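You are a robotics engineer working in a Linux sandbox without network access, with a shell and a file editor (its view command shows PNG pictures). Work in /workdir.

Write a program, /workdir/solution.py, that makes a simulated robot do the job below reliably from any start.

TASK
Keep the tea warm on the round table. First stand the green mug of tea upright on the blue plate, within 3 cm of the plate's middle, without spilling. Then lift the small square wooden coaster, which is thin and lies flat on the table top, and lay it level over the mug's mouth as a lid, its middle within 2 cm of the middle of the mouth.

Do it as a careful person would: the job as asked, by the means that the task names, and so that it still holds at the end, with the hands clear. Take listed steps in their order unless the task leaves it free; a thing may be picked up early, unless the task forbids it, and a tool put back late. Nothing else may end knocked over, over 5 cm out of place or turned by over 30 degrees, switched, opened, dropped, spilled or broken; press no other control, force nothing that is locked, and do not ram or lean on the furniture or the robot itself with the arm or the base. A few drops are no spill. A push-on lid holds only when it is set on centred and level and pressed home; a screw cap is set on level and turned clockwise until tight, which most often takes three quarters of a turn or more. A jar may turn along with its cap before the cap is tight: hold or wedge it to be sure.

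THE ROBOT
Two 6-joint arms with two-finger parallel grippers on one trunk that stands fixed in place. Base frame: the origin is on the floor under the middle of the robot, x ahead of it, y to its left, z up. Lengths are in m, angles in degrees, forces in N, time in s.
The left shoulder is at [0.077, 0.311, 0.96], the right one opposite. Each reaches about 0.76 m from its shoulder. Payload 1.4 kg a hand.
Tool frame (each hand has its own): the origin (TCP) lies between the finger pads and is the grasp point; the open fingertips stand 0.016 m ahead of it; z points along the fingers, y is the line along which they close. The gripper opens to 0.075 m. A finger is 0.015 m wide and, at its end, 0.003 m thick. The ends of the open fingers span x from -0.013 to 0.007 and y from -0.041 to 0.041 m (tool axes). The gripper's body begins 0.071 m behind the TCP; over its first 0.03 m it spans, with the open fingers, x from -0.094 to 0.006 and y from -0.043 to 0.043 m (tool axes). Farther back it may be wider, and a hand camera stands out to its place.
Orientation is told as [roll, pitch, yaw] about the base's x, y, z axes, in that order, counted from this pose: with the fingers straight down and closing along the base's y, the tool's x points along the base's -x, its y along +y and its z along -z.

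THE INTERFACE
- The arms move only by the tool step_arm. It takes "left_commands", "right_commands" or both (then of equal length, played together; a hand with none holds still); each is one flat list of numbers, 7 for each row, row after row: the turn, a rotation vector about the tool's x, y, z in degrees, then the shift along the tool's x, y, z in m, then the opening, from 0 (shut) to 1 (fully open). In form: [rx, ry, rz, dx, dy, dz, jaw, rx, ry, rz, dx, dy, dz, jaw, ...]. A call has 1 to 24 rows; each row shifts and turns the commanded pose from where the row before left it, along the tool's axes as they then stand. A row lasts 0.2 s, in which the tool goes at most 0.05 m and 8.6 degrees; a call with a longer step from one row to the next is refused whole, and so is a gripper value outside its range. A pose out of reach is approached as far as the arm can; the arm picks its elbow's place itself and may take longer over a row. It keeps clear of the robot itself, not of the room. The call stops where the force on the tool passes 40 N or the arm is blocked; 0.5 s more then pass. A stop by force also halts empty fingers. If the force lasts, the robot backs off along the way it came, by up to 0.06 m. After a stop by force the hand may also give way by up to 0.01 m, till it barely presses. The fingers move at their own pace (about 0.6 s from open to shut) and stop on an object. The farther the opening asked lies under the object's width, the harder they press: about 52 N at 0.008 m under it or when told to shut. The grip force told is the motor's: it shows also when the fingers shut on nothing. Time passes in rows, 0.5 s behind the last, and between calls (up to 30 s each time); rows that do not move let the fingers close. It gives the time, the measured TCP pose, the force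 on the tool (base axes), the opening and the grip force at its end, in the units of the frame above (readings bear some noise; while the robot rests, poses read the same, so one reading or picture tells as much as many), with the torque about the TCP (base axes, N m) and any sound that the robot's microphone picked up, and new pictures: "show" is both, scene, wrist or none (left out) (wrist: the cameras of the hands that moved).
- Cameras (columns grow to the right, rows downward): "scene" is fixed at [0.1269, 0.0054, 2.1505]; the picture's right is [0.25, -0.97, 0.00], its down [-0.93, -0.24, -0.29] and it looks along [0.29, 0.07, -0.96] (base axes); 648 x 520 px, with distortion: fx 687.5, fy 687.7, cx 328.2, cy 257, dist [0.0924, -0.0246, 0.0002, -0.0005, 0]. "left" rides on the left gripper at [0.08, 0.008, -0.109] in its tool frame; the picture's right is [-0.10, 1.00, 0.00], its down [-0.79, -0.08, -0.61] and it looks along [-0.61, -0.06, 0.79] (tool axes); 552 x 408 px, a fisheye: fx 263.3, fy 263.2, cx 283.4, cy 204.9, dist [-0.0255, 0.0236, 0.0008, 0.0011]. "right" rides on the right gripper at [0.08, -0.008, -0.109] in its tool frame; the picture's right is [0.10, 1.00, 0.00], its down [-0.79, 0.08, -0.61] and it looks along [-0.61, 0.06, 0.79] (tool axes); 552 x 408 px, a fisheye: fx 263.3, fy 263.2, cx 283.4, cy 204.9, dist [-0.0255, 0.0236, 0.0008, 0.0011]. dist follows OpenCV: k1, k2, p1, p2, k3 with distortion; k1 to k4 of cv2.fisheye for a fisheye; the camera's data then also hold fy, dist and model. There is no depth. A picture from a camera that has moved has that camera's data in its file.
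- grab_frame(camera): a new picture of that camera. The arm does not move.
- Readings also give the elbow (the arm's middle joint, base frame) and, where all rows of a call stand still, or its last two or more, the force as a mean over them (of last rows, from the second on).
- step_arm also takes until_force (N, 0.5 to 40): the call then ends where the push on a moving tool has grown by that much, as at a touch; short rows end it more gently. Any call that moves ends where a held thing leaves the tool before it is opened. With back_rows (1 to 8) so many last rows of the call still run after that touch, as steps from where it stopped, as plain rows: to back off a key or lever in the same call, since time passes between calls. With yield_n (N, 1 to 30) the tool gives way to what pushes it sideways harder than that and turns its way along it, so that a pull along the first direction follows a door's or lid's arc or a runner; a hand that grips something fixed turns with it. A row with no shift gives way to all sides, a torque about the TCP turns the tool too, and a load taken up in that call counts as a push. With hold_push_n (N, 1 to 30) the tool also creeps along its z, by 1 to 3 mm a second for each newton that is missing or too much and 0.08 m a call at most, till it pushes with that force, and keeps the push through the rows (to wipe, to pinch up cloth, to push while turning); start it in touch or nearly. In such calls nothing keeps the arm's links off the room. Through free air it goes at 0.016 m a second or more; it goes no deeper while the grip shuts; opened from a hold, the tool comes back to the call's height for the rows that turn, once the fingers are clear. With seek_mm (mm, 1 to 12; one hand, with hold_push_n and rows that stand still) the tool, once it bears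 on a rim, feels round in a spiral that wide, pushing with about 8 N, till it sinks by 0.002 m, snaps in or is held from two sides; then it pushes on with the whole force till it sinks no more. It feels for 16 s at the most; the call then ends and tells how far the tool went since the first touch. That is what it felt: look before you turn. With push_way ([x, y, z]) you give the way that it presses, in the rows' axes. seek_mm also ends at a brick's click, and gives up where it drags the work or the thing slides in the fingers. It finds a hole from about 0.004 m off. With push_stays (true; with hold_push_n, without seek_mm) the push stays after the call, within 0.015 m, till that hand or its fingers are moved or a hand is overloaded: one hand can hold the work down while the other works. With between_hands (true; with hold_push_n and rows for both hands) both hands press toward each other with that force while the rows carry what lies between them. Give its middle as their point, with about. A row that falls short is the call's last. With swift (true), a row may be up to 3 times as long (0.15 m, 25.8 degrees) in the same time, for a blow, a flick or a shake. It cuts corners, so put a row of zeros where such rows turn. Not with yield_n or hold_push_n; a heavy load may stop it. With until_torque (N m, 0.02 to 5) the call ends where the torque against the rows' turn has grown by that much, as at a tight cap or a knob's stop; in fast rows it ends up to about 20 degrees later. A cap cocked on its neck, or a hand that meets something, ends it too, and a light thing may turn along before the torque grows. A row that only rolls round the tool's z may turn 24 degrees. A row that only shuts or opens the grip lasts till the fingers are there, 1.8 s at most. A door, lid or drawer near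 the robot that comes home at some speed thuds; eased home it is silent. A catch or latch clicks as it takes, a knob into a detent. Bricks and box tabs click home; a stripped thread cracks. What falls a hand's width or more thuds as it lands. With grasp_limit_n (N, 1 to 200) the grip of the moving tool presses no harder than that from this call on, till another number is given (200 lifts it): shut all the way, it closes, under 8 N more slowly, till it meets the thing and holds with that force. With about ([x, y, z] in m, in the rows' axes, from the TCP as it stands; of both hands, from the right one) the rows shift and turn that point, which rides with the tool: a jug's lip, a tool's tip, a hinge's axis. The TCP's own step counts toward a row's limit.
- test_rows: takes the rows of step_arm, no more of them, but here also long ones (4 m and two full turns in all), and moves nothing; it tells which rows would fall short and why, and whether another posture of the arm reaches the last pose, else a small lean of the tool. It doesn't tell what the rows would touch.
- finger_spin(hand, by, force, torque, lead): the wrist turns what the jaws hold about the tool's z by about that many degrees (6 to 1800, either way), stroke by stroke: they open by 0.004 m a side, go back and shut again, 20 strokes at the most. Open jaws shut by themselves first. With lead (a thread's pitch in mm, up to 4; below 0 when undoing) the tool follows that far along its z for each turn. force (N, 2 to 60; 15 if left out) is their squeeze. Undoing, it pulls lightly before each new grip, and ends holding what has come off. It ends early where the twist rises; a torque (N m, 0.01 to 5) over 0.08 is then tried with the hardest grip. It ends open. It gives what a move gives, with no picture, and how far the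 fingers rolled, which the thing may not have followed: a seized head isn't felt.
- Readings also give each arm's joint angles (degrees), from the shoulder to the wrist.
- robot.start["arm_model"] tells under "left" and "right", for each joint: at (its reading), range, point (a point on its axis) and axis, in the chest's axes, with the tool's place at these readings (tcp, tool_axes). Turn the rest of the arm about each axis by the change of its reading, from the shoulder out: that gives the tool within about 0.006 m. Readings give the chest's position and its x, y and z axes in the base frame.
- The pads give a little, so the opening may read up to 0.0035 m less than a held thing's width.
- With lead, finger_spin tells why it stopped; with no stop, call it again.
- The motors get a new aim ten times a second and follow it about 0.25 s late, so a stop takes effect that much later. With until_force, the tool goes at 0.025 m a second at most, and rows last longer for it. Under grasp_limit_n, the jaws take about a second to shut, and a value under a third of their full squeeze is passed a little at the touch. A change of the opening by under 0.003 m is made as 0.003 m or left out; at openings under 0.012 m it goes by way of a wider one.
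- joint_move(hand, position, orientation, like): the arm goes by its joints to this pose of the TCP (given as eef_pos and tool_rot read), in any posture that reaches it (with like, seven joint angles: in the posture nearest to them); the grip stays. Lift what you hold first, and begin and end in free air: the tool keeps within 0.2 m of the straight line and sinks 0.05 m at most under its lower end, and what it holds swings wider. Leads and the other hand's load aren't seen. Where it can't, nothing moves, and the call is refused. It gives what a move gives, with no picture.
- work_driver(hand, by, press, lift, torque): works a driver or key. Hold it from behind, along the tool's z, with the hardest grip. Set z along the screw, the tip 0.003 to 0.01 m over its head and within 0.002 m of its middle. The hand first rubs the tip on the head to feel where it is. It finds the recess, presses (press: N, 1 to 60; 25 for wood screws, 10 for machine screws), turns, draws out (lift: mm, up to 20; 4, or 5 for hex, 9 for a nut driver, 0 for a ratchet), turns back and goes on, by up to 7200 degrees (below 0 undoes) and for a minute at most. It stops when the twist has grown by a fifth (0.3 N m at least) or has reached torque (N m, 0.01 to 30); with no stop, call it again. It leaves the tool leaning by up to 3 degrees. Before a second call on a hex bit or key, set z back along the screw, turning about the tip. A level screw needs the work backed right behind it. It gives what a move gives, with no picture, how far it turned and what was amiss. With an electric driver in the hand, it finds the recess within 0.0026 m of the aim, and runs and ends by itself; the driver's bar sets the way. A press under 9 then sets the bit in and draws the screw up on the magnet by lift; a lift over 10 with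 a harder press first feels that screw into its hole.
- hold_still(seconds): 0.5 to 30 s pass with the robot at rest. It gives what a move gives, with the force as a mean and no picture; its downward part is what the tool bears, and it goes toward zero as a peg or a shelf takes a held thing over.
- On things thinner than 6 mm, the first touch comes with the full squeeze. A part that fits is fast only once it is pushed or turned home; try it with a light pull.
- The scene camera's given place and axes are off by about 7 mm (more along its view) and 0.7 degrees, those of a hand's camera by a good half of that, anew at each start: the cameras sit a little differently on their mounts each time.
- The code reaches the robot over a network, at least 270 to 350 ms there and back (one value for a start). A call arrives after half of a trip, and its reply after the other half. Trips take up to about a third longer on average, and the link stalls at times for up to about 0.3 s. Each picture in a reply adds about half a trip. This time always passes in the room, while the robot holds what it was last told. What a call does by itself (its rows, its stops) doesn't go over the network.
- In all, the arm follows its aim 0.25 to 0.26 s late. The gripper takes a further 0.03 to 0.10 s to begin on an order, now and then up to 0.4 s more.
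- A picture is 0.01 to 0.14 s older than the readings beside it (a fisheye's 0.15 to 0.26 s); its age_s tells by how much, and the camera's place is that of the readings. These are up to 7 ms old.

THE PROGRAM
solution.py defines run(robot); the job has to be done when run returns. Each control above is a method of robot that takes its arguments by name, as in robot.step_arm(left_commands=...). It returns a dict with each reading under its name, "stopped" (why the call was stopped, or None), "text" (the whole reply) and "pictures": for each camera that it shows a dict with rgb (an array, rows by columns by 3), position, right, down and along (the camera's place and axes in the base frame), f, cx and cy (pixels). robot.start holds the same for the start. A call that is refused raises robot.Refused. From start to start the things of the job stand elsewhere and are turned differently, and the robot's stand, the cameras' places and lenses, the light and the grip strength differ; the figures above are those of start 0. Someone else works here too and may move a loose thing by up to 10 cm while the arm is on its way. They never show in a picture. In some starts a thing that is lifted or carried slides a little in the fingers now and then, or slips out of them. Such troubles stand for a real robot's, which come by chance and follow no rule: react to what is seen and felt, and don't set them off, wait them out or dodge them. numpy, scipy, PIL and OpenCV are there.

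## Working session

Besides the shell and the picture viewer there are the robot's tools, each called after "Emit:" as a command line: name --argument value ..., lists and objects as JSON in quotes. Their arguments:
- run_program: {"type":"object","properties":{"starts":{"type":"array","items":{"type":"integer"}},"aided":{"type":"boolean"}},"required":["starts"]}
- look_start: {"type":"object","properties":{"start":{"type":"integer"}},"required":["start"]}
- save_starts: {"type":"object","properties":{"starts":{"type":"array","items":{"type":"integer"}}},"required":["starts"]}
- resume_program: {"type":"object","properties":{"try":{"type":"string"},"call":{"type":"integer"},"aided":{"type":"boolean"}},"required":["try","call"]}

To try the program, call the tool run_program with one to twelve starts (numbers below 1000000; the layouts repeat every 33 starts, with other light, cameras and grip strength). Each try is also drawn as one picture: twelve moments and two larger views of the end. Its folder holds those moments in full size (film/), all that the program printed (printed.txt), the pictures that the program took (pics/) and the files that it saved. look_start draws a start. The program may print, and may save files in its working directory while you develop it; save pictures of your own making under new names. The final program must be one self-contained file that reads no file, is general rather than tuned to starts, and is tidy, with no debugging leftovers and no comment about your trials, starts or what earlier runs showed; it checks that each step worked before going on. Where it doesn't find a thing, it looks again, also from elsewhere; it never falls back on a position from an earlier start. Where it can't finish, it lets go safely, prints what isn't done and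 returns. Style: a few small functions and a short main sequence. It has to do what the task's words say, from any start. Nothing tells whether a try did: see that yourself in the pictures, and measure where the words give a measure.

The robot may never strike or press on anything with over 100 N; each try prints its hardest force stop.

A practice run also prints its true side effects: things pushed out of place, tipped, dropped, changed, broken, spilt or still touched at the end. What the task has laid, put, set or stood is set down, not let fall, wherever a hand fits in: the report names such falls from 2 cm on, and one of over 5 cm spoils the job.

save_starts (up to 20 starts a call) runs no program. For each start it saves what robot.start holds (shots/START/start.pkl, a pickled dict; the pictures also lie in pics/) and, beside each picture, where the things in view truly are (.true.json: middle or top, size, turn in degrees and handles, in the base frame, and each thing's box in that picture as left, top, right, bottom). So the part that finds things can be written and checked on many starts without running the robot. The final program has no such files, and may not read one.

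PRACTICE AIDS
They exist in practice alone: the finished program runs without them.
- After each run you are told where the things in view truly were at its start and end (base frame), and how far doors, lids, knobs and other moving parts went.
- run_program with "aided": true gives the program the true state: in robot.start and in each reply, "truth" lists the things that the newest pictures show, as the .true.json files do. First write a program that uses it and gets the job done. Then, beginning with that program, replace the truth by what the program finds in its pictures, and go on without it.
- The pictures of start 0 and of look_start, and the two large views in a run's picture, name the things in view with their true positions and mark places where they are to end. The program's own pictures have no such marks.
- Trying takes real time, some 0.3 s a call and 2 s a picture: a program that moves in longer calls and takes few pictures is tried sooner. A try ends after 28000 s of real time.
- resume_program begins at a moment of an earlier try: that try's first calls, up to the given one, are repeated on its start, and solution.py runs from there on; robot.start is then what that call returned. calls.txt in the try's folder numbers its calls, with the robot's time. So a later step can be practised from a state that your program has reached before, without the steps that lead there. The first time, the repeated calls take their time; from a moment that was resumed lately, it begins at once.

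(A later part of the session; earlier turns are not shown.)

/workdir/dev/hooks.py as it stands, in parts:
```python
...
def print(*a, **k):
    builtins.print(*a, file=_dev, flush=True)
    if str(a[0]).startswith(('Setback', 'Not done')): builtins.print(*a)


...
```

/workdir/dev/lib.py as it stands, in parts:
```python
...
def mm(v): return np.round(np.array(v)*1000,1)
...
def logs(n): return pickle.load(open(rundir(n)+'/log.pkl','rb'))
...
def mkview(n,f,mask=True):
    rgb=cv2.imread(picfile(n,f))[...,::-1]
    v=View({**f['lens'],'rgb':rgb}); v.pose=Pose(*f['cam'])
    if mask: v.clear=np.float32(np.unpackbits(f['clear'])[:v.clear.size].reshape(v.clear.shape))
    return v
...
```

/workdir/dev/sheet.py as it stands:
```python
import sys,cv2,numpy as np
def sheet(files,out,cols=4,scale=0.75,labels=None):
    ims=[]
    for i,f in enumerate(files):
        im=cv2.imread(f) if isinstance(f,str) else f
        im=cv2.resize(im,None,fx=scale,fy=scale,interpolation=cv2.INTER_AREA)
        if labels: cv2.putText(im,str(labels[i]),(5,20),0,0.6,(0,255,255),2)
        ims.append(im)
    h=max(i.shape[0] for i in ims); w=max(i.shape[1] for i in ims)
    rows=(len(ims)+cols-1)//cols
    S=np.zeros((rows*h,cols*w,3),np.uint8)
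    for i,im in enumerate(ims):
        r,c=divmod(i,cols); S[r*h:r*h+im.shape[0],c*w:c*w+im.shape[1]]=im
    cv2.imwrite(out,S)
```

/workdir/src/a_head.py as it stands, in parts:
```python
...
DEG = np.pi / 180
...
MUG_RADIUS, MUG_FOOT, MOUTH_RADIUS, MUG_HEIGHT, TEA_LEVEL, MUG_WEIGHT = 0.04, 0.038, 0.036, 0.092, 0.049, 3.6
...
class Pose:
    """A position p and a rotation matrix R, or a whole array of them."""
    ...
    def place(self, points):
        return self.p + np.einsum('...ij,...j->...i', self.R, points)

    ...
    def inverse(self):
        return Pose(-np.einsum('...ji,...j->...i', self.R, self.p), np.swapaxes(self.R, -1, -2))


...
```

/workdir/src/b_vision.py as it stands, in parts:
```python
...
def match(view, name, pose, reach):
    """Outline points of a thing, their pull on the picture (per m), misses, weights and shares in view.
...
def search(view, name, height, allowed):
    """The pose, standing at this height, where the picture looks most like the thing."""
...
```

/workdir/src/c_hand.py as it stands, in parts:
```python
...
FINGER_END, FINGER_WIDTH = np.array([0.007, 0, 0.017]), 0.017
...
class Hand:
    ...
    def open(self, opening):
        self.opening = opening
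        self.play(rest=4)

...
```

View /workdir/runs/025_start31/film.png

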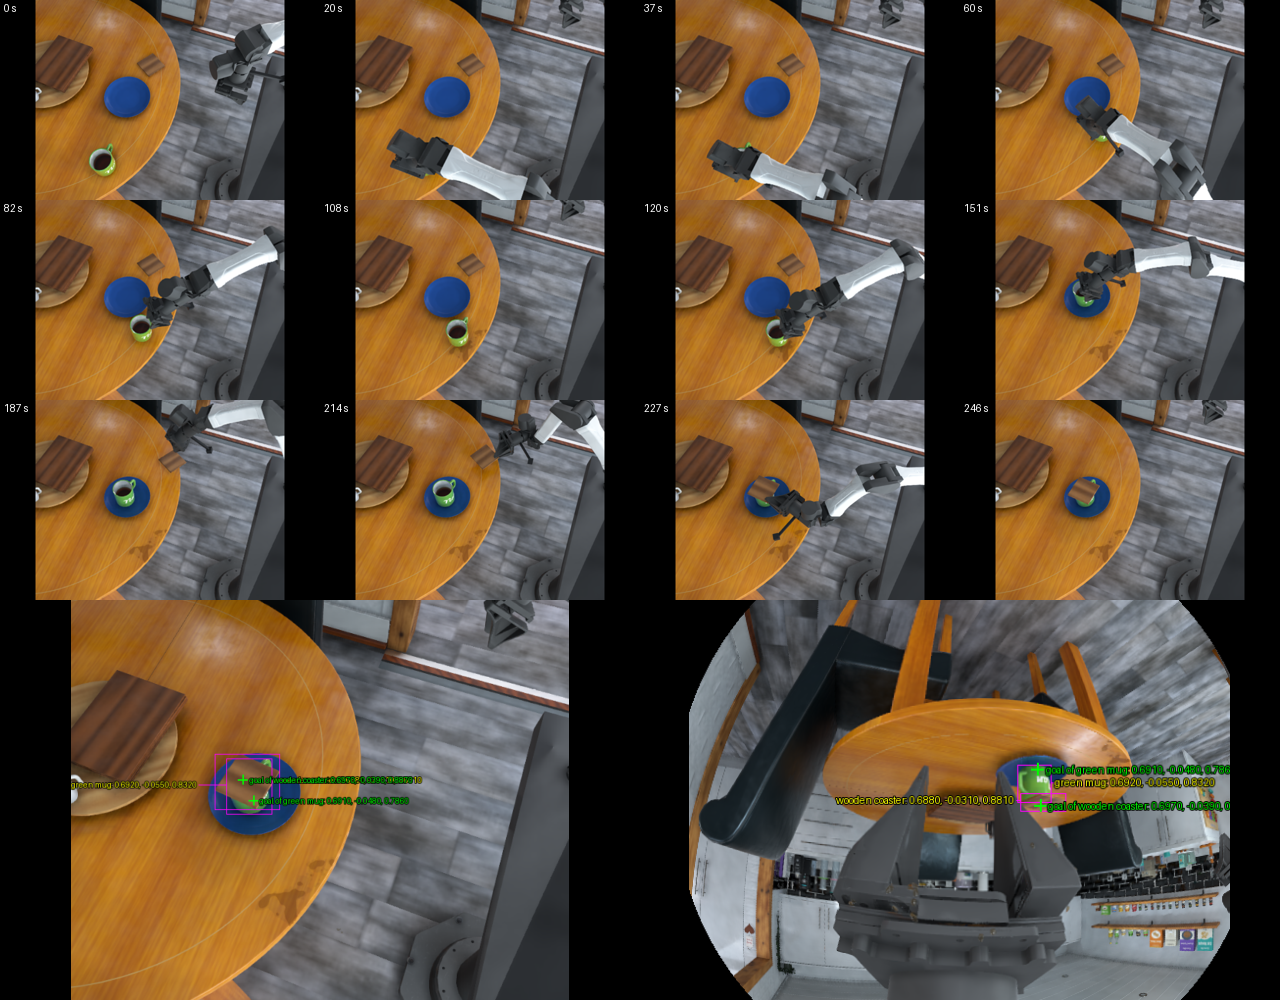

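```bash
cd /workdir && cat > dev/t34.py <<'EOF'
import glob,re,sys
import numpy as np
rows=[]
for d in sorted(glob.glob('/workdir/runs/0*_*')):
    if int(d[14:17])<int(sys.argv[1]): continue
    try: L=open(d+'/dev.txt').read().split('\n')
    except: continue
    cur=None; gap=0; side=''
    for l in L:
        m=re.search(r't\d+ ([lr]) .*gap ([\d.]+)',l)
        if m: gap=float(m[2])*1000; side=m[1]
        m=re.match(r'NOTE dip (\d+) gap ([\d.]+)',l)
        if m: cur=dict(run=d[14:],dip=int(m[1]),g0=float(m[2])*1000,side=side,seq=[],lost=False); rows.append(cur)
        m=re.search(r'held \[.*\] tilt \[(.*)\] grip \[ *(-?\d+) +(-?\d+) +(-?\d+)\]',l)
        if m and cur: cur['seq'].append((gap,int(m[2]),int(m[4]),np.hypot(*map(float,m[1].split()))))
        if 'mug has left' in l and cur: cur['lost']=True
        if l.startswith('SURVEY'): cur=None
for r in sorted(rows,key=lambda r:r['dip']):
    s=r['seq']
    out=[];last=None
    for g,x,z,t in s:
        if last is None or abs(g-last[0])>0.25 or abs(z-last[1])>3: out.append('%.1f/%d'%(g,z)); last=g,z
        else: out.append('.')
    print('%-12s %s dip %d g0 %.1f '%(r['run'],r['side'],r['dip'],r['g0']),' '.join(out),'LOST' if r['lost'] else '')
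EOF
python3 dev/t34.py 15
```

```text
020_start9   r dip 24 g0 9.2  9.0/40 . . . . . 
022_start9   r dip 24 g0 9.2  9.2/38 . . 
022_start9   r dip 24 g0 3.4  3.4/41 . . . . 
023_start25  l dip 24 g0 3.8  3.5/43 . 3.2/45 . . . 3.5/48 . LOST
023_start25  l dip 24 g0 6.4  6.1/41 5.8/41 . . . 3.5/49 . . 
021_start31  r dip 25 g0 9.2  7.8/49 . . 7.1/53 . 
021_start9   r dip 25 g0 7.6  7.6/42 . . 
021_start9   r dip 25 g0 8.3  7.3/42 . . . . 
023_start19  r dip 25 g0 6.5  6.3/43 . . . . . . . . . . . 
023_start23  l dip 25 g0 7.2  7.0/40 LOST
023_start23  l dip 25 g0 5.8  5.8/42 . 5.4/45 4.3/46 . . . 
025_start9   r dip 25 g0 8.9  8.9/40 . . . . 
019_start31  r dip 27 g0 8.8   LOST
019_start31  r dip 27 g0 8.4   LOST
020_start31  r dip 27 g0 7.7  7.4/44 . . . LOST
024_start9   r dip 27 g0 7.9  7.2/50 . . . . . 
025_start9   r dip 27 g0 8.5  7.5/50 7.0/53 . . 
019_start31  r dip 28 g0 8.3  8.3/42 7.9/45 7.3/49 . . 
021_start31  r dip 28 g0 8.2  8.0/41 . . 
024_start31  r dip 28 g0 8.2  8.2/47 . . . . . 
021_start24  l dip 29 g0 7.1  6.8/47 6.5/54 6.2/55 . . 
021_start24  l dip 31 g0 8.7  8.7/44 8.4/44 . . 
023_start22  l dip 31 g0 8.6  8.6/42 . . . . 
023_start21  l dip 33 g0 7.0  7.0/48 . . . 5.9/54 . 
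021_start5   l dip 34 g0 8.0  7.7/46 . . . . 
023_start0   l dip 34 g0 8.2  8.2/46 . . . . . . 
023_start1   l dip 34 g0 8.6  8.6/45 . . . . . 
023_start21  l dip 34 g0 9.0  9.0/46 . 10.9/51 3.9/52 . 
025_start19  r dip 35 g0 8.0  8.0/47 . . . . . . . . 
024_start19  r dip 36 g0 9.3  9.3/45 . . . . . . . . . . . . . . . 
024_start25  l dip 36 g0 8.7  8.7/46 . . . . . . . 
023_start21  l dip 37 g0 7.4  7.4/50 . . LOST
023_start27  l dip 37 g0 8.3  8.3/47 . . . . . . 
024_start23  l dip 37 g0 7.9  7.9/49 . . . . . 
024_start31  r dip 37 g0 7.0  7.0/50 . . 5.8/55 . 5.8/59 5.8/63 
024_start31  r dip 37 g0 8.6  8.6/49 . . . . . 
025_start31  r dip 37 g0 7.0  6.2/65 LOST
025_start31  r dip 37 g0 7.9  7.1/57 . . 5.9/63 4.6/66 
024_start31  r dip 38 g0 8.6  8.6/51 . LOST
020_start29  r dip 39 g0 8.3  8.3/54 . . . . 
023_start30  l dip 39 g0 8.4  8.4/49 . . . . . . 
021_start20  l dip 40 g0 8.3  8.3/49 . 7.4/53 
023_start2   l dip 42 g0 8.4  8.4/51 . . . . . . 
023_start32  l dip 43 g0 8.4  8.3/50 . . 7.9/51 . . 
021_start5   l dip 44 g0 8.4  8.4/56 . . . 
022_start12  l dip 45 g0 8.6  8.6/53 . . . 
024_start30  l dip 45 g0 7.6  7.6/53 . . . . . . . . 
021_start20  r dip 46 g0 8.5  8.5/56 . . 
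022_start12  l dip 46 g0 9.0   LOST
022_start12  l dip 46 g0 7.4   LOST
022_start12  l dip 46 g0 8.5  8.5/52 . . LOST
023_start32  l dip 46 g0 8.0  8.0/52 . . LOST
024_start17  r dip 46 g0 7.4  7.4/54 . . . 
019_start31  l dip 48 g0 8.5  8.5/55 . LOST
020_start31  l dip 48 g0 8.4  8.4/55 . . . . . . 
021_start31  l dip 48 g0 8.3  8.3/56 . . LOST
021_start9   l dip 48 g0 7.6  7.6/56 . . . . . . . . . 
022_start9   l dip 48 g0 7.3  7.3/57 . . . . . . . 
025_start5   l dip 48 g0 7.3  7.3/55 . . . . 
019_start12  l dip 49 g0 8.2  8.2/54 . . . . 
020_start12  l dip 49 g0 8.3  8.3/54 . . . . . . 
020_start9   l dip 49 g0 7.2  7.2/55 . . . . . . . . . . 
021_start12  l dip 49 g0 8.3  7.8/57 . . . . 
022_start12  l dip 49 g0 8.2  8.2/54 . . . LOST
025_start12  l dip 50 g0 7.7  7.7/57 . . . . 6.7/58 . 
020_start29  l dip 51 g0 7.9  7.9/57 . . . . . . 7.6/57 
024_start9   l dip 51 g0 7.3  7.3/57 . . . . . . . 
025_start9   l dip 51 g0 7.5  7.5/57 . . . . . . . 
021_start3   l dip 52 g0 9.0  8.6/52 . . . 
024_start29  r dip 53 g0 6.3  6.3/62 . . . . . 
025_start4   l dip 53 g0 7.0  7.0/62 . . . . . 
021_start31  l dip 54 g0 7.0  7.0/63 . . . 
019_start31  l dip 55 g0 7.9  7.9/59 . . . 
021_start31  l dip 55 g0 7.9  10.8/72 3.6/72 . . . . 
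025_start31  l dip 55 g0 7.6  7.6/64 . . . . . . . 
024_start31  l dip 56 g0 7.7  7.7/63 . . . . . . 
025_start6   l dip 57 g0 6.4  6.4/64 . . . . . 
019_start18  l dip 58 g0 7.4  7.4/65 4.3/65 
020_start18  l dip 58 g0 7.4  7.4/64 . . . . . . 
020_start3   l dip 58 g0 7.8  7.8/63 . . . . 
021_start18  l dip 58 g0 7.4  7.4/65 . . . 7.1/68 
021_start3   l dip 58 g0 7.8  7.8/63 . . . 
022_start18  l dip 58 g0 7.7  7.7/64 . . . 7.1/66 
023_start3   l dip 58 g0 7.8  7.8/64 . . . . . 
024_start17  l dip 58 g0 7.0  7.0/61 . . . . . 
024_start29  l dip 58 g0 7.6  7.6/63 . . . . . . . . 
025_start7   l dip 58 g0 7.6  7.6/66 . . . . . 7.1/69 . . 
022_start18  l dip 60 g0 7.7  7.7/67 . . . 
```

```bash
cd /workdir && for d in runs/019_* runs/02*; do n=$(grep -c "mug has left" $d/dev.txt 2>/dev/null); if [ "$n" != 0 ] && [ -n "$n" ]; then echo "=== $d"; grep -B3 -A6 "mug has left" $d/dev.txt | grep -v "let_go\|travel\|^--\|^TRUTH" | sed -E 's/ trim \[[^]]*\]//; s/ q \[[^]]*\]//; s/err .* held/held/; s/SURVEY.*(.mug.: \([^)]*\)).*/SURVEY \1/' | cut -c1-150; fi; done 2>/dev/null | head -150; ls runs/025_start31 runs/025_start31/film; cat runs/025_start31/calls.txt | sed -n 52,60p
```

```text
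=== runs/019_start31
 19 t37 l steer/move/drive [646 277 884] miss [-2  0 -4] F [-3.1, 0.1, -6.5] gap 0.0085 
   look 020_left table held [642 238 809] tilt [ 1.  -0.2] grip [ 52 -35  55] 
 22 t43 l steer/move/drive [614 145 926] miss [0 0 0] F [0.4, 0.3, 1.5] gap 0.0000 
Setback: the mug has left the fingers
SURVEY 'mug': ([618, 198, 780], -87)
 58 t111 r bear/move/drive [552  94 871] miss [1 0 3] F [-2.5, -0.1, -2.2] gap 0.0088 
NOTE dip 27 gap 0.0088
 60 t114 r steer/move/drive [562 102 951] miss [0 0 0] F [0.1, -0.2, 0.4] gap 0.0000 
Setback: the mug has left the fingers
SURVEY 'mug': ([572, 71, 780], -90)
 74 t142 r bear/move/drive [552  98 872] miss [1 1 3] F [-2.6, -1.9, -5.3] gap 0.0084 
NOTE dip 27 gap 0.0084
 76 t145 r steer/move/drive [562 105 952] miss [ 0 -1 -1] F [-0.6, -0.4, 0.2] gap 0.0000 
Setback: the mug has left the fingers
SURVEY 'mug': ([570, 70, 780], -90)
=== runs/020_start31
 52 t92 r steer/move/drive [562  81 899] miss [-3  1 -2] F [-5.5, -3.1, -3.7] gap 0.0074 
   look 053_right plate held [584  54 809] tilt [1.3 0.7] grip [ 78 -35  45] 
 55 t97 r run/move_mug/drive [624  42 947] miss [0 0 0] F [-0.8, -0.4, 0.4] gap 0.0000 
Setback: the mug has left the fingers
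SURVEY 'mug': ([587, 52, 780], -93)
=== runs/021_start31
 21 t39 l move_mug/drive/drive [634 239 867] miss [ 0  1 -1] F [3.3, 1.0, -3.8] gap 0.0083 
   look 022_left plate held [631 208 789] tilt [ 0.3 -0.5] grip [ 52 -36  56] 
 24 t44 l move_mug/drive/drive [632 192 901] miss [0 1 0] F [1.1, -1.0, 1.2] gap 0.0000 
Setback: the mug has left the fingers
 26 t47 l move/drive/drive [633 192 964] miss [1 0 3] F [-3.7, 0.8, -3.5] gap 0.0000 
SURVEY 'mug': ([618, 183, 780], -90)
=== runs/022_start12
   look 024_left plate held [557 154 789] tilt [0.3 0.3] grip [ 51 -37  54] 
 25 t45 l move_mug/drive/drive [576 138 898] miss [ 8 -1 11] F [-7.1, 2.6, 0.2] gap 0.0038 
   look [] plate err [-3  8  8] [-0.7 -3.6  2.1] chg [0 0 0] miss [-1  1 -1] [ 0.2  0.3 -0. ]   
Setback: the mug has left the fingers
 29 t50 l move/drive/drive [580 136 963] miss [1 0 2] F [1.1, -0.8, -1.5] gap 0.0000 
SURVEY 'mug': ([559, 108, 780], -84)
NOTE dip 46 gap 0.0090
 42 t76 l move_mug/drive/drive [577 139 898] miss [ 3 -1  9] F [1.1, 1.9, -3.0] gap 0.0125 
   look [] plate err [0 9 8] [-1.3 -3.8  1.8] chg [0 0 0] miss [-1  1 -1] [0.3 0.3 0.1]   
Setback: the mug has left the fingers
 46 t81 l move/drive/drive [584 138 970] miss [1 0 2] F [-2.0, 1.0, -3.1] gap 0.0000 
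SURVEY 'mug': ([568, 143, 780], -87)
NOTE dip 46 gap 0.0074
 59 t105 l move_mug/drive/drive [584 173 887] miss [ 5 -3 12] F [7.0, -2.0, -2.9] gap 0.0099 
   look [] plate err [-1  7  8] [-1.1 -3.9  1.9] chg [0 0 0] miss [-1  0 -1] [0.2 0.4 0. ]   
Setback: the mug has left the fingers
 63 t110 l move/drive/drive [590 171 960] miss [ 0 -1  1] F [-4.4, 1.8, -3.3] gap 0.0000 
SURVEY 'mug': ([570, 147, 780], -96)
 79 t138 l move_mug/drive/drive [576 139 887] miss [-2  1  0] F [-2.3, 1.3, -4.0] gap 0.0085 
   look 080_left plate held [563 107 812] tilt [0.4 0. ] grip [ 56 -36  52] 
 82 t143 l move_mug/drive/drive [585  90 913] miss [0 1 0] F [1.8, -0.5, 0.1] gap 0.0000 
Setback: the mug has left the fingers
 84 t146 l move/drive/drive [586  90 976] miss [1 0 3] F [-1.7, 0.9, -2.3] gap 0.0000 
SURVEY 'mug': ([588, 102, 780], -117)
=== runs/023_start21
 21 t38 l move/drive/drive [569 230 874] miss [-2  2 -2] F [-6.0, 0.2, -2.6] gap 0.0074 
   look 022_left plate held [562 195 790] tilt [ 0.2 -0.1] grip [ 69 -35  50] 
 24 t42 l move_mug/drive/drive [603 182 925] miss [0 0 0] F [-0.7, 0.1, -0.3] gap 0.0000 
Setback: the mug has left the fingers
 26 t46 l move/drive/drive [603 182 989] miss [ 0 -1  3] F [1.0, 0.3, -3.6] gap 0.0000 
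SURVEY 'mug': ([574, 208, 780], -96)
=== runs/023_start23
   look 018_left plate held [644 189 781] tilt [ 0.6 -1.3] grip [ 83 -35  40] 
 19 t36 l move/drive/drive [650 227 888] miss [ 1 -1  5] F [0.5, -2.1, -6.2] gap 0.0076 
   look [] plate err [ 15   1 -25] [0.2 5.  0.9] chg [0 0 0] miss [0 0 0] [0. 0. 0.]   
Setback: the mug has left the fingers
 23 t41 l move/drive/drive [658 225 981] miss [0 0 3] F [2.1, -1.0, -3.0] gap 0.0000 
SURVEY 'mug': ([645, 203, 780], -87)
=== runs/023_start25
 31 t52 l move/drive/drive [689 133 894] miss [0 0 1] F [6.6, -2.2, -4.3] gap 0.0035 
   look 032_left plate held [682  99 792] tilt [-1.  -2.4] grip [ 96 -13  48] 
 34 t57 l move_mug/drive/drive [694  82 971] miss [0 1 0] F [-0.5, 0.0, -0.2] gap 0.0000 
Setback: the mug has left the fingers
 36 t60 l move/drive/drive [ 694   83 1032] miss [0 1 1] F [-0.4, 0.2, -2.2] gap 0.0000 
SURVEY 'mug': ([674, 91, 780], -90)
=== runs/023_start32
 21 t39 l move_mug/drive/drive [562 175 867] miss [-1  0 -1] F [-2.0, 1.1, -4.3] gap 0.0080 
   look 022_left plate held [551 144 791] tilt [ 0.3 -0.3] grip [ 55 -36  51] 
 24 t44 l move_mug/drive/drive [578 120 908] miss [ 0  1 -1] F [-0.1, 0.4, 0.2] gap 0.0000 
Setback: the mug has left the fingers
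 26 t47 l move/drive/drive [579 121 971] miss [1 1 3] F [0.0, 0.7, -3.1] gap 0.0000 
SURVEY 'mug': ([557, 120, 780], -99)
=== runs/024_start31
   look 287_right plate held [671 -52 789] tilt [-1.  -0.8] grip [ 69 -25  82] 
Setback: the right hand stays 79 mm off its goal
Setback: the mug has left the fingers
292 t447 r move/drive/drive [ 624  -37 1049] miss [-1  1  4] F [9.7, 6.0, 3.8] gap 0.0000  stops so far: 1
SURVEY 'mug': ([657, -50, 786], -75)
309 t480 r move/drive/drive [641 -15 889] miss [-1  0  0] F [-14.9, -7.6, -5.3] gap 0.0086  stops so far: 1
   look 310_right plate held [656 -49 810] tilt [-0.3 -0.4] grip [ 64 -35  51] 
312 t484 r move_mug/drive/drive [685 -20 930] miss [0 0 0] F [-2.8, -1.1, -1.2] gap 0.0000  stops so far: 1
Setback: the mug has left the fingers
314 t488 r move/drive/drive [661 -31 990] miss [1 1 3] F [9.2, 4.4, 0.9] gap 0.0000  stops so far: 1
SURVEY 'mug': ([679, -36, 786], -63)
=== runs/025_start31
 53 t95 r move_mug/drive/drive [547  92 876] miss [ -3  -3 -10] F [4.1, 3.0, -7.8] gap 0.0062 
   look 054_right plate held [577  73 788] tilt [-5.3 -5.5] grip [ 60 -35  65] 
 56 t99 r move/drive/drive [562 104 930] miss [0 0 0] F [-1.6, -0.9, -0.9] gap 0.0000 
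Setback: the mug has left the fingers
 58 t103 r move/drive/drive [542  85 987] miss [ 1 -1  0] F [9.3, 7.8, 0.6] gap 0.0000 
SURVEY 'mug': ([574, 92, 780], -99)
runs/025_start31:
calls.txt
dev.txt
film
film.png
log.pkl
moves.pkl
pics
printed.txt
solution.py

runs/025_start31/film:
00_0s.png
01_20s.png
02_37s.png
03_60s.png
04_82s.png
05_108s.png
06_120s.png
07_151s.png
08_187s.png
09_214s.png
10_227s.png
11_246s.png
52 93.3 s step_arm
53 94.6 s step_arm
54 95.9 s step_arm
55 98.3 s step_arm
56 99.3 s joint_move
57 100.4 s step_arm
58 102.7 s step_arm
59 108.1 s step_arm
60 108.4 s grab_frame
```

```bash
cd /workdir && cat > dev/t35.py <<'EOF'
import sys; sys.path.insert(0,'/workdir/dev')
from lib import *
n=sys.argv[1]; L=logs(n); ims=[]; labs=[]
for want in map(int,sys.argv[2:]):
    fs=[f for f in L if int(f['lens']['file'][:3])==want]
    gs=[f for f in fs if list(f['doubts'])==['mug']] or fs
    g=max(gs,key=lambda f:f['sup']['mug'][0])
    v=mkview(n,g,False); mug=Pose(*g['out']['mug']); mount=Pose(*g['ctx']['mount'])
    tool=Pose(*g['out']['camera'])@mount.inverse()
    rel=mug.inverse()@tool
    print(want,'finger end in mug',mm(rel.place(FINGER_END)),'depth %.1f'%(1000*(MUG_HEIGHT-rel.place(FINGER_END)[2])),'rel dip %.1f'%(-np.arcsin(rel.R[2,2])/DEG),'roll %.1f'%(np.arcsin(rel.R[2,1])/DEG),'gap',g['ctx']['gap'])
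    im=cv2.resize(np.uint8(v.lens['rgb'][...,::-1])[::-1,::-1][110:408,170:500],None,fx=1.7,fy=1.7,interpolation=cv2.INTER_CUBIC)
    ims.append(im); labs.append(str(want))
sheet(ims,'/workdir/dev/a.png',3,1,labs)
EOF
python3 dev/t35.py 25_31 49 54 73 77 79 82
```

```text
49 finger end in mug [-26.8 -22.   67.9] depth 24.1 rel dip 37.8 roll -0.2 gap 0.04
54 finger end in mug [-25.1 -26.3  70.5] depth 21.5 rel dip 46.6 roll -1.0 gap 0.0062
73 finger end in mug [-27.9 -23.7  67.4] depth 24.6 rel dip 40.5 roll -1.2 gap 0.0071
77 finger end in mug [-27.9 -23.7  68.3] depth 23.7 rel dip 42.2 roll -1.1 gap 0.0071
79 finger end in mug [-26.8 -24.3  70.9] depth 21.1 rel dip 47.3 roll -1.4 gap 0.0059
82 finger end in mug [-26.5 -24.1  71.8] depth 20.2 rel dip 49.2 roll -2.1 gap 0.0046
```

View /workdir/dev/a.png

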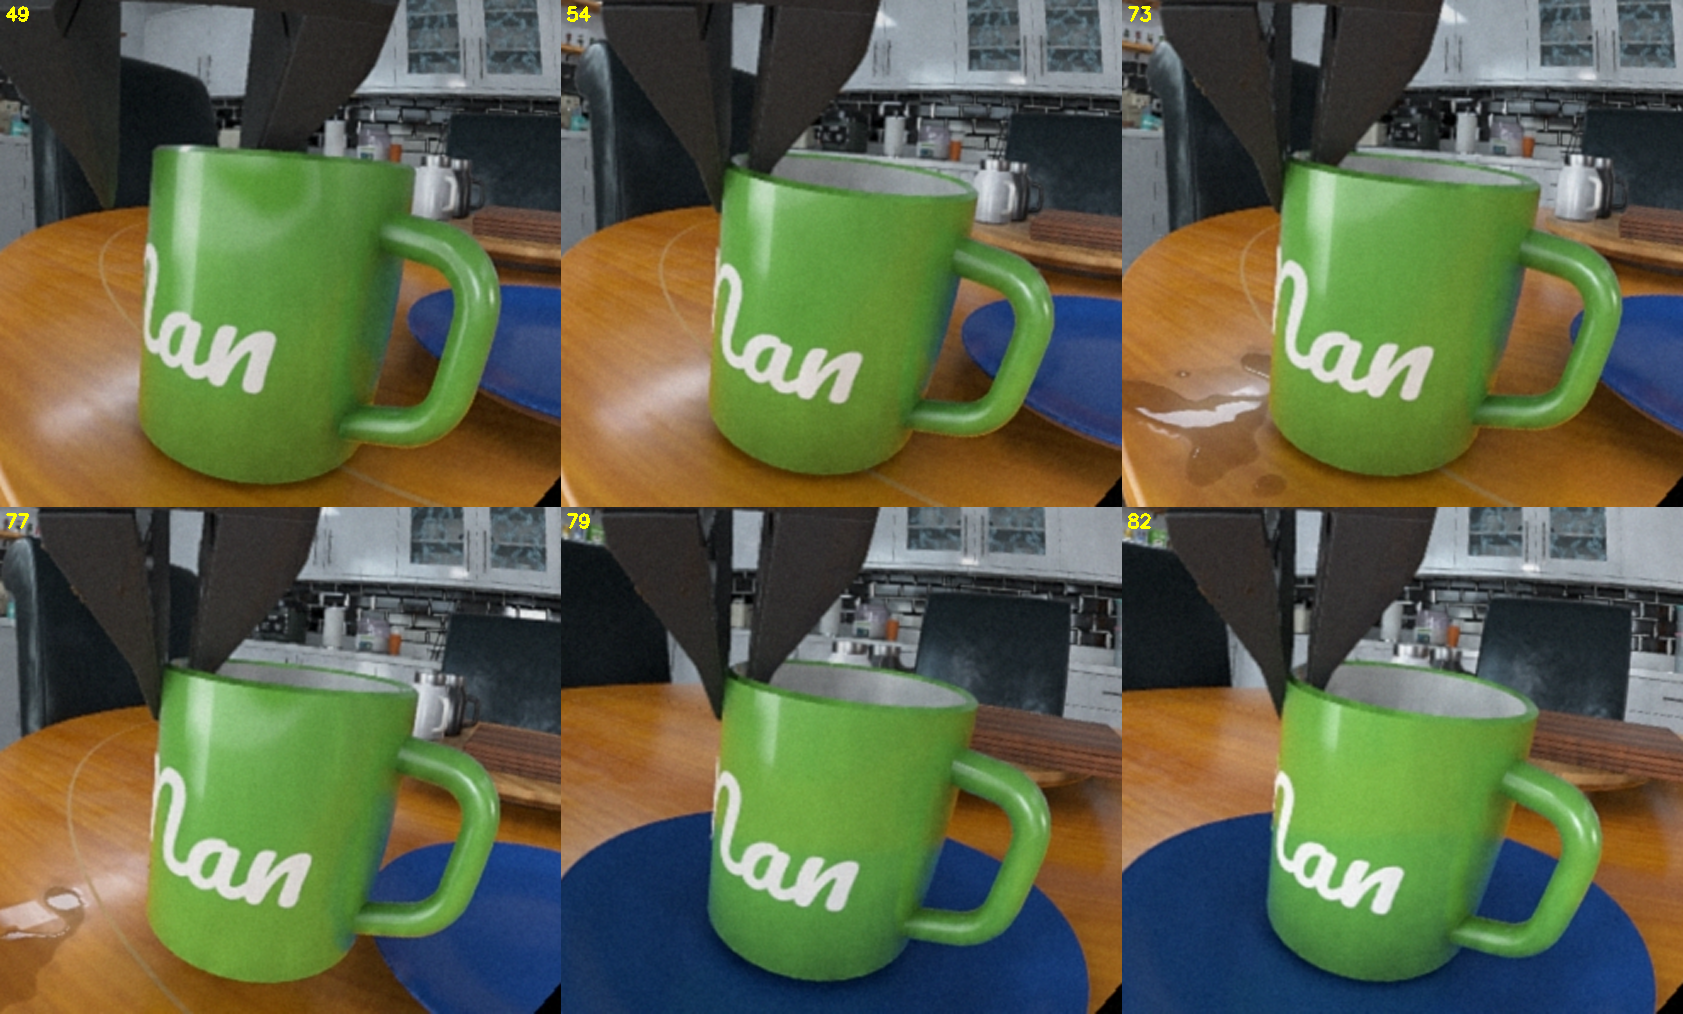

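```bash
cd /workdir && ls runs/022_start12/pics | grep scene | grep png; python3 - <<'EOF'
import sys; sys.path.insert(0,'/workdir/dev')
from lib import *
fs=sorted(glob.glob('/workdir/runs/022_start12/pics/*scene.png'))[1:7]
ims=[cv2.resize(cv2.imread(f)[200:500,90:390],None,fx=1.8,fy=1.8,interpolation=cv2.INTER_CUBIC) for f in fs]
sheet(ims,'/workdir/dev/a.png',3,1,[f[-13:-4] for f in fs])
EOF
grep -n "" runs/022_start12/dev.txt | sed -E 's/ trim \[[^]]*\]//; s/err .* held/held/' | cut -c1-170 | sed -n 20,100p | grep -v "mug err\|TRUTH"
```

```text
000_scene.png
009_scene.png
039_scene.png
062_scene.png
082_scene.png
109_scene.png
137_scene.png
20:   look 018_left plate held [552 235 788] tilt [1.2 0.5] grip [ 51 -37  54] 
21: 19 t36 l move/drive/drive [568 275 869] miss [-2  0  1] F [-7.7, -0.5, -3.6] gap 0.0082  q [ -3.4  34.7   1.5 107.1  -1.6   3.4]
22:   look 020_left plate held [560 239 794] tilt [ 0.2 -0. ] grip [ 51 -37  54] 
23: 21 t39 l move_mug/drive/drive [568 241 864] miss [-2  0 -4] F [-4.5, 0.7, -3.4] gap 0.0082  q [ -7.2  36.1   0.4 107.   -0.9   2.5]
24:   look 022_left plate held [559 209 790] tilt [ 0.7 -0.1] grip [ 51 -37  54] 
25: 23 t42 l move_mug/drive/drive [567 191 863] miss [-2  1 -4] F [-11.5, 2.6, -4.1] gap 0.0082  q [-13.2  37.8  -2.1 107.7   0.7  -0.1]
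26:   look 024_left plate held [557 154 789] tilt [0.3 0.3] grip [ 51 -37  54] 
27: 25 t45 l move_mug/drive/drive [576 138 898] miss [ 8 -1 11] F [-7.1, 2.6, 0.2] gap 0.0038  q [-18.6  38.8 -11.  113.3   1.9  -1.3]
28:   look [] plate err [-3  8  8] [-0.7 -3.6  2.1] chg [0 0 0] miss [-1  1 -1] [ 0.2  0.3 -0. ]   
29:Setback: the mug has left the fingers
30: 28 t48 l withdraw/let_go/relax [579 136 900] miss [0 0 0] F [-0.8, 0.2, 0.1] gap 0.0000  q [-18.7  38.8 -11.2 112.7   1.9  -1.2]
31: 29 t50 l move/drive/drive [580 136 963] miss [1 0 2] F [1.1, -0.8, -1.5] gap 0.0000  q [-18.7  36.7 -21.9 125.1   1.8  -1.2]
32: 30 t54 l travel/drive/drive [ 332  431 1033] miss [2 1 3] F [1.6, -0.2, 1.2] gap 0.0000  q [ 30.3  -4.2   9.  156.5 -22.3  48.8]
33:SURVEY {'table': ([964, -8, 780], 0), 'plate': ([549, -44, 780], 0), 'mug': ([559, 108, 780], -84), 'coaster': ([598, -228, 780], 30)} inset 163 m35/39 p86/86 m35/39 c
35: 32 t59 l travel/drive/drive [545 152 969] miss [-1  2  2] F [2.4, -1.2, 1.6] gap 0.0400  q [-16.9  26.9  -7.9 120.6  -3.3   3.2]
36:   look 033_left table err [-5  7  9] [-1.2 -3.7  1.9] chg [-1 -1  1] miss [-2  0  3] [-0.3 -0.3 -0.5] t143/253 p73/85 m82/114 c31/37|t143/253 p73/85 m82/114 c31/37  
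37:NOTE lean False [559 108 780] [0. 0.] 76/114 95/115 92/116 33/116 true tilt 0
39: 35 t64 l move/drive/drive [574 141 907] miss [2 0 3] F [-1.5, 0.4, 2.2] gap 0.0400  q [-17.5  36.1  -7.4 110.6  -2.1   2.5]
41: 37 t68 l move/drive/drive [572 142 857] miss [-1  1 -1] F [0.6, 0.5, 2.4] gap 0.0400  q [-17.6  39.5  -1.5 102.   -2.1   2.4]
43: 39 t71 l pinch/pinch/open [573 141 856] miss [ 0  0 -2] F [-0.7, 0.1, 2.9] gap 0.0090  q [-17.7  39.5  -1.6 102.1  -2.1   2.4]
44: 40 t72 l pinch/pinch/relax [573 141 856] miss [0 0 0] F [1.0, -0.7, 0.5] gap 0.0090  q [-17.7  39.4  -1.5 101.9  -2.1   2.3]
45: 41 t74 l move/drive/drive [573 140 858] miss [ 1 -1  1] F [0.3, 0.3, -4.0] gap 0.0090  q [-17.7  39.4  -1.8 102.1  -2.4   2.2]
46:NOTE dip 46 gap 0.0090
47: 42 t76 l move_mug/drive/drive [577 139 898] miss [ 3 -1  9] F [1.1, 1.9, -3.0] gap 0.0125  q [-17.8  36.6  -6.4 108.9  -2.    2.3]
48:   look [] plate err [0 9 8] [-1.3 -3.8  1.8] chg [0 0 0] miss [-1  1 -1] [0.3 0.3 0.1]   
49:Setback: the mug has left the fingers
50: 45 t79 l withdraw/let_go/relax [584 139 909] miss [0 1 0] F [2.0, -1.0, -0.9] gap 0.0000  q [-17.6  36.   -6.8 107.8  -1.8   2.3]
51: 46 t81 l move/drive/drive [584 138 970] miss [1 0 2] F [-2.0, 1.0, -3.1] gap 0.0000  q [-17.7  33.8 -17.5 120.6  -1.8   2.3]
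52: 47 t84 l travel/drive/drive [ 382  371 1082] miss [2 1 2] F [-0.1, -0.8, -0.7] gap 0.0000  q [ 18.1   3.4  -9.5 166.9 -25.2  50.1]
53: 48 t86 r travel/drive/drive [ 381 -372 1081] miss [ 1 -2  1] F [-2.4, -0.2, -1.8] gap 0.0750  q [-21.    1.4  -7.9 164.6  27.9 -49.7]
54:SURVEY {'table': ([964, -8, 780], 0), 'plate': ([549, -44, 780], 0), 'mug': ([568, 143, 780], -87), 'coaster': ([598, -228, 780], 31)} inset 163 m38/39 p93/93 m38/39 c
56: 50 t90 l travel/drive/drive [548 182 971] miss [-2  0  4] F [-3.1, 0.9, -1.9] gap 0.0400  q [-14.7  24.9  -5.7 120.7   0.6  -0.2]
58: 52 t94 l move/drive/drive [576 175 903] miss [-1 -1 -1] F [-4.8, 1.6, -0.6] gap 0.0400  q [-14.6  35.   -5.4 110.7   0.7  -0.4]
60: 54 t97 l move/drive/drive [578 175 860] miss [ 1 -1  1] F [-0.4, 0.0, 1.6] gap 0.0400  q [-14.5  38.5  -0.3 101.5   0.7  -0.4]
62: 56 t101 l pinch/pinch/open [579 175 858] miss [ 2 -1  0] F [-0.5, 0.3, 2.4] gap 0.0074  q [-14.5  38.6  -0.3 101.5   1.   -0.4]
63: 57 t102 l pinch/pinch/relax [578 174 858] miss [ 0 -1  0] F [-5.0, 0.4, -0.7] gap 0.0074  q [-14.7  38.5  -0.3 101.4   1.2  -0.4]
64: 58 t104 l move/drive/drive [578 176 859] miss [0 0 1] F [1.8, -1.3, -4.7] gap 0.0074  q [-14.5  38.5  -0.6 102.    1.   -0.4]
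65:NOTE dip 46 gap 0.0074
66: 59 t105 l move_mug/drive/drive [584 173 887] miss [ 5 -3 12] F [7.0, -2.0, -2.9] gap 0.0099  q [-14.3  36.6  -3.3 105.2   0.2  -0.4]
67:   look [] plate err [-1  7  8] [-1.1 -3.9  1.9] chg [0 0 0] miss [-1  0 -1] [0.2 0.4 0. ]   
68:Setback: the mug has left the fingers
69: 62 t108 l withdraw/let_go/relax [590 171 899] miss [ 0 -1  0] F [3.1, -1.0, -0.3] gap 0.0000  q [-14.4  35.7  -3.3 103.8   0.4  -0.4]
70: 63 t110 l move/drive/drive [590 171 960] miss [ 0 -1  1] F [-4.4, 1.8, -3.3] gap 0.0000  q [-14.4  32.5 -12.5 115.9   0.4  -0.4]
71: 64 t113 l travel/drive/drive [ 381  371 1081] miss [1 1 1] F [0.1, -1.7, -1.1] gap 0.0000  q [ 18.5   4.   -9.6 167.1 -25.8  50.6]
72:SURVEY {'table': ([964, -8, 780], 0), 'plate': ([549, -44, 780], 0), 'mug': ([570, 147, 780], -96), 'coaster': ([598, -227, 780], 31)} inset 163 m38/39 p93/93 m38/39 c
74: 66 t117 l travel/drive/drive [551 186 969] miss [ 0 -1  2] F [-4.0, 1.3, -2.4] gap 0.0400  q [-14.   25.6  -6.1 120.3   0.8  -0.5]
76: 68 t121 l move/drive/drive [578 182 902] miss [ 0  1 -1] F [-3.6, 0.2, 0.6] gap 0.0400  q [-13.9  35.1  -5.4 110.5   1.   -0.7]
78: 70 t124 l move/drive/drive [578 180 859] miss [ 0 -2  1] F [3.5, -0.9, 2.4] gap 0.0400  q [-14.   38.2   0.3 101.1   1.2  -1. ]
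80: 72 t128 l pinch/pinch/open [579 182 858] miss [ 1  1 -1] F [1.1, -0.3, 2.8] gap 0.0085  q [-13.9  38.3   0.2 101.1   1.3  -0.7]
81: 73 t129 l pinch/pinch/relax [579 182 858] miss [0 0 0] F [0.4, -1.1, 0.9] gap 0.0085  q [-13.9  38.3   0.2 101.2   1.3  -0.6]
82: 74 t131 l move/drive/drive [579 181 859] miss [ 0 -1  1] F [4.3, -1.1, -3.2] gap 0.0085  q [-14.   38.3   0.  101.4   1.2  -0.7]
83:NOTE dip 46 gap 0.0085
84: 75 t132 l move_mug/drive/drive [574 182 867] miss [-6  1 -7] F [0.0, -0.8, -8.7] gap 0.0085  q [-14.   37.5  -1.5 105.5   1.2  -0.8]
85:   look 076_left plate held [559 149 790] tilt [ 1.7 -0.5] grip [ 56 -36  52] 
86: 77 t135 l move/drive/drive [581 181 873] miss [0 0 2] F [-9.6, 2.0, -3.2] gap 0.0085  q [-13.8  37.9  -3.1 105.    1.2  -0.8]
87:   look 078_left plate held [570 146 798] tilt [0.3 0.1] grip [ 56 -36  52] 
88: 79 t138 l move_mug/drive/drive [576 139 887] miss [-2  1  0] F [-2.3, 1.3, -4.0] gap 0.0085  q [-18.2  38.4  -7.2 108.6   1.8  -1.5]
89:   look 080_left plate held [563 107 812] tilt [0.4 0. ] grip [ 56 -36  52] 
90: 82 t143 l move_mug/drive/drive [585  90 913] miss [0 1 0] F [1.8, -0.5, 0.1] gap 0.0000  q [-23.4  40.1 -13.8 109.5   5.2  -5.5]
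91:Setback: the mug has left the fingers
92: 83 t144 l withdraw/let_go/relax [586  91 912] miss [0 0 0] F [1.4, 0.0, -0.1] gap 0.0000  q [-23.3  40.1 -13.8 109.5   5.1  -5.5]
93: 84 t146 l move/drive/drive [586  90 976] miss [1 0 3] F [-1.7, 0.9, -2.3] gap 0.0000  q [-23.4  38.3 -25.  122.3   5.2  -5.6]
94: 85 t151 l travel/drive/drive [298 471 994] miss [-2  1  4] F [3.0, 4.0, 2.5] gap 0.0000  q [ 43.6   0.3  13.5 160.7 -31.   78.8]
95: 86 t153 r travel/drive/drive [ 298 -473  993] miss [-2 -3  3] F [1.3, 0.0, -0.4] gap 0.0750  q [-47.2  -1.   13.7 160.2  33.9 -79.2]
96:SURVEY {'table': ([964, -8, 780], 0), 'plate': ([549, -44, 780], 0), 'mug': ([588, 102, 780], -117), 'coaster': ([598, -228, 780], 31)} inset 163 m35/38 p86/87 m35/38 
98: 88 t159 l travel/drive/drive [572 142 969] miss [-2 -1  2] F [7.5, -1.3, 2.1] gap 0.0400  q [-17.5  34.  -18.8 124.5  -1.2   1.2]
99:   look 089_left table err [-5  8  9] [-1.2 -3.7  2. ] chg [-1  0  0] miss [-3 -1  2] [-0.2 -0.2 -0.3] t140/230 p48/52 m88/114 c35/40|t140/229 p48/52 m88/114 c35/40  
100:NOTE lean False [588 102 780] [0. 0.] 101/115 105/115 95/116 20/121 true tilt 0
```

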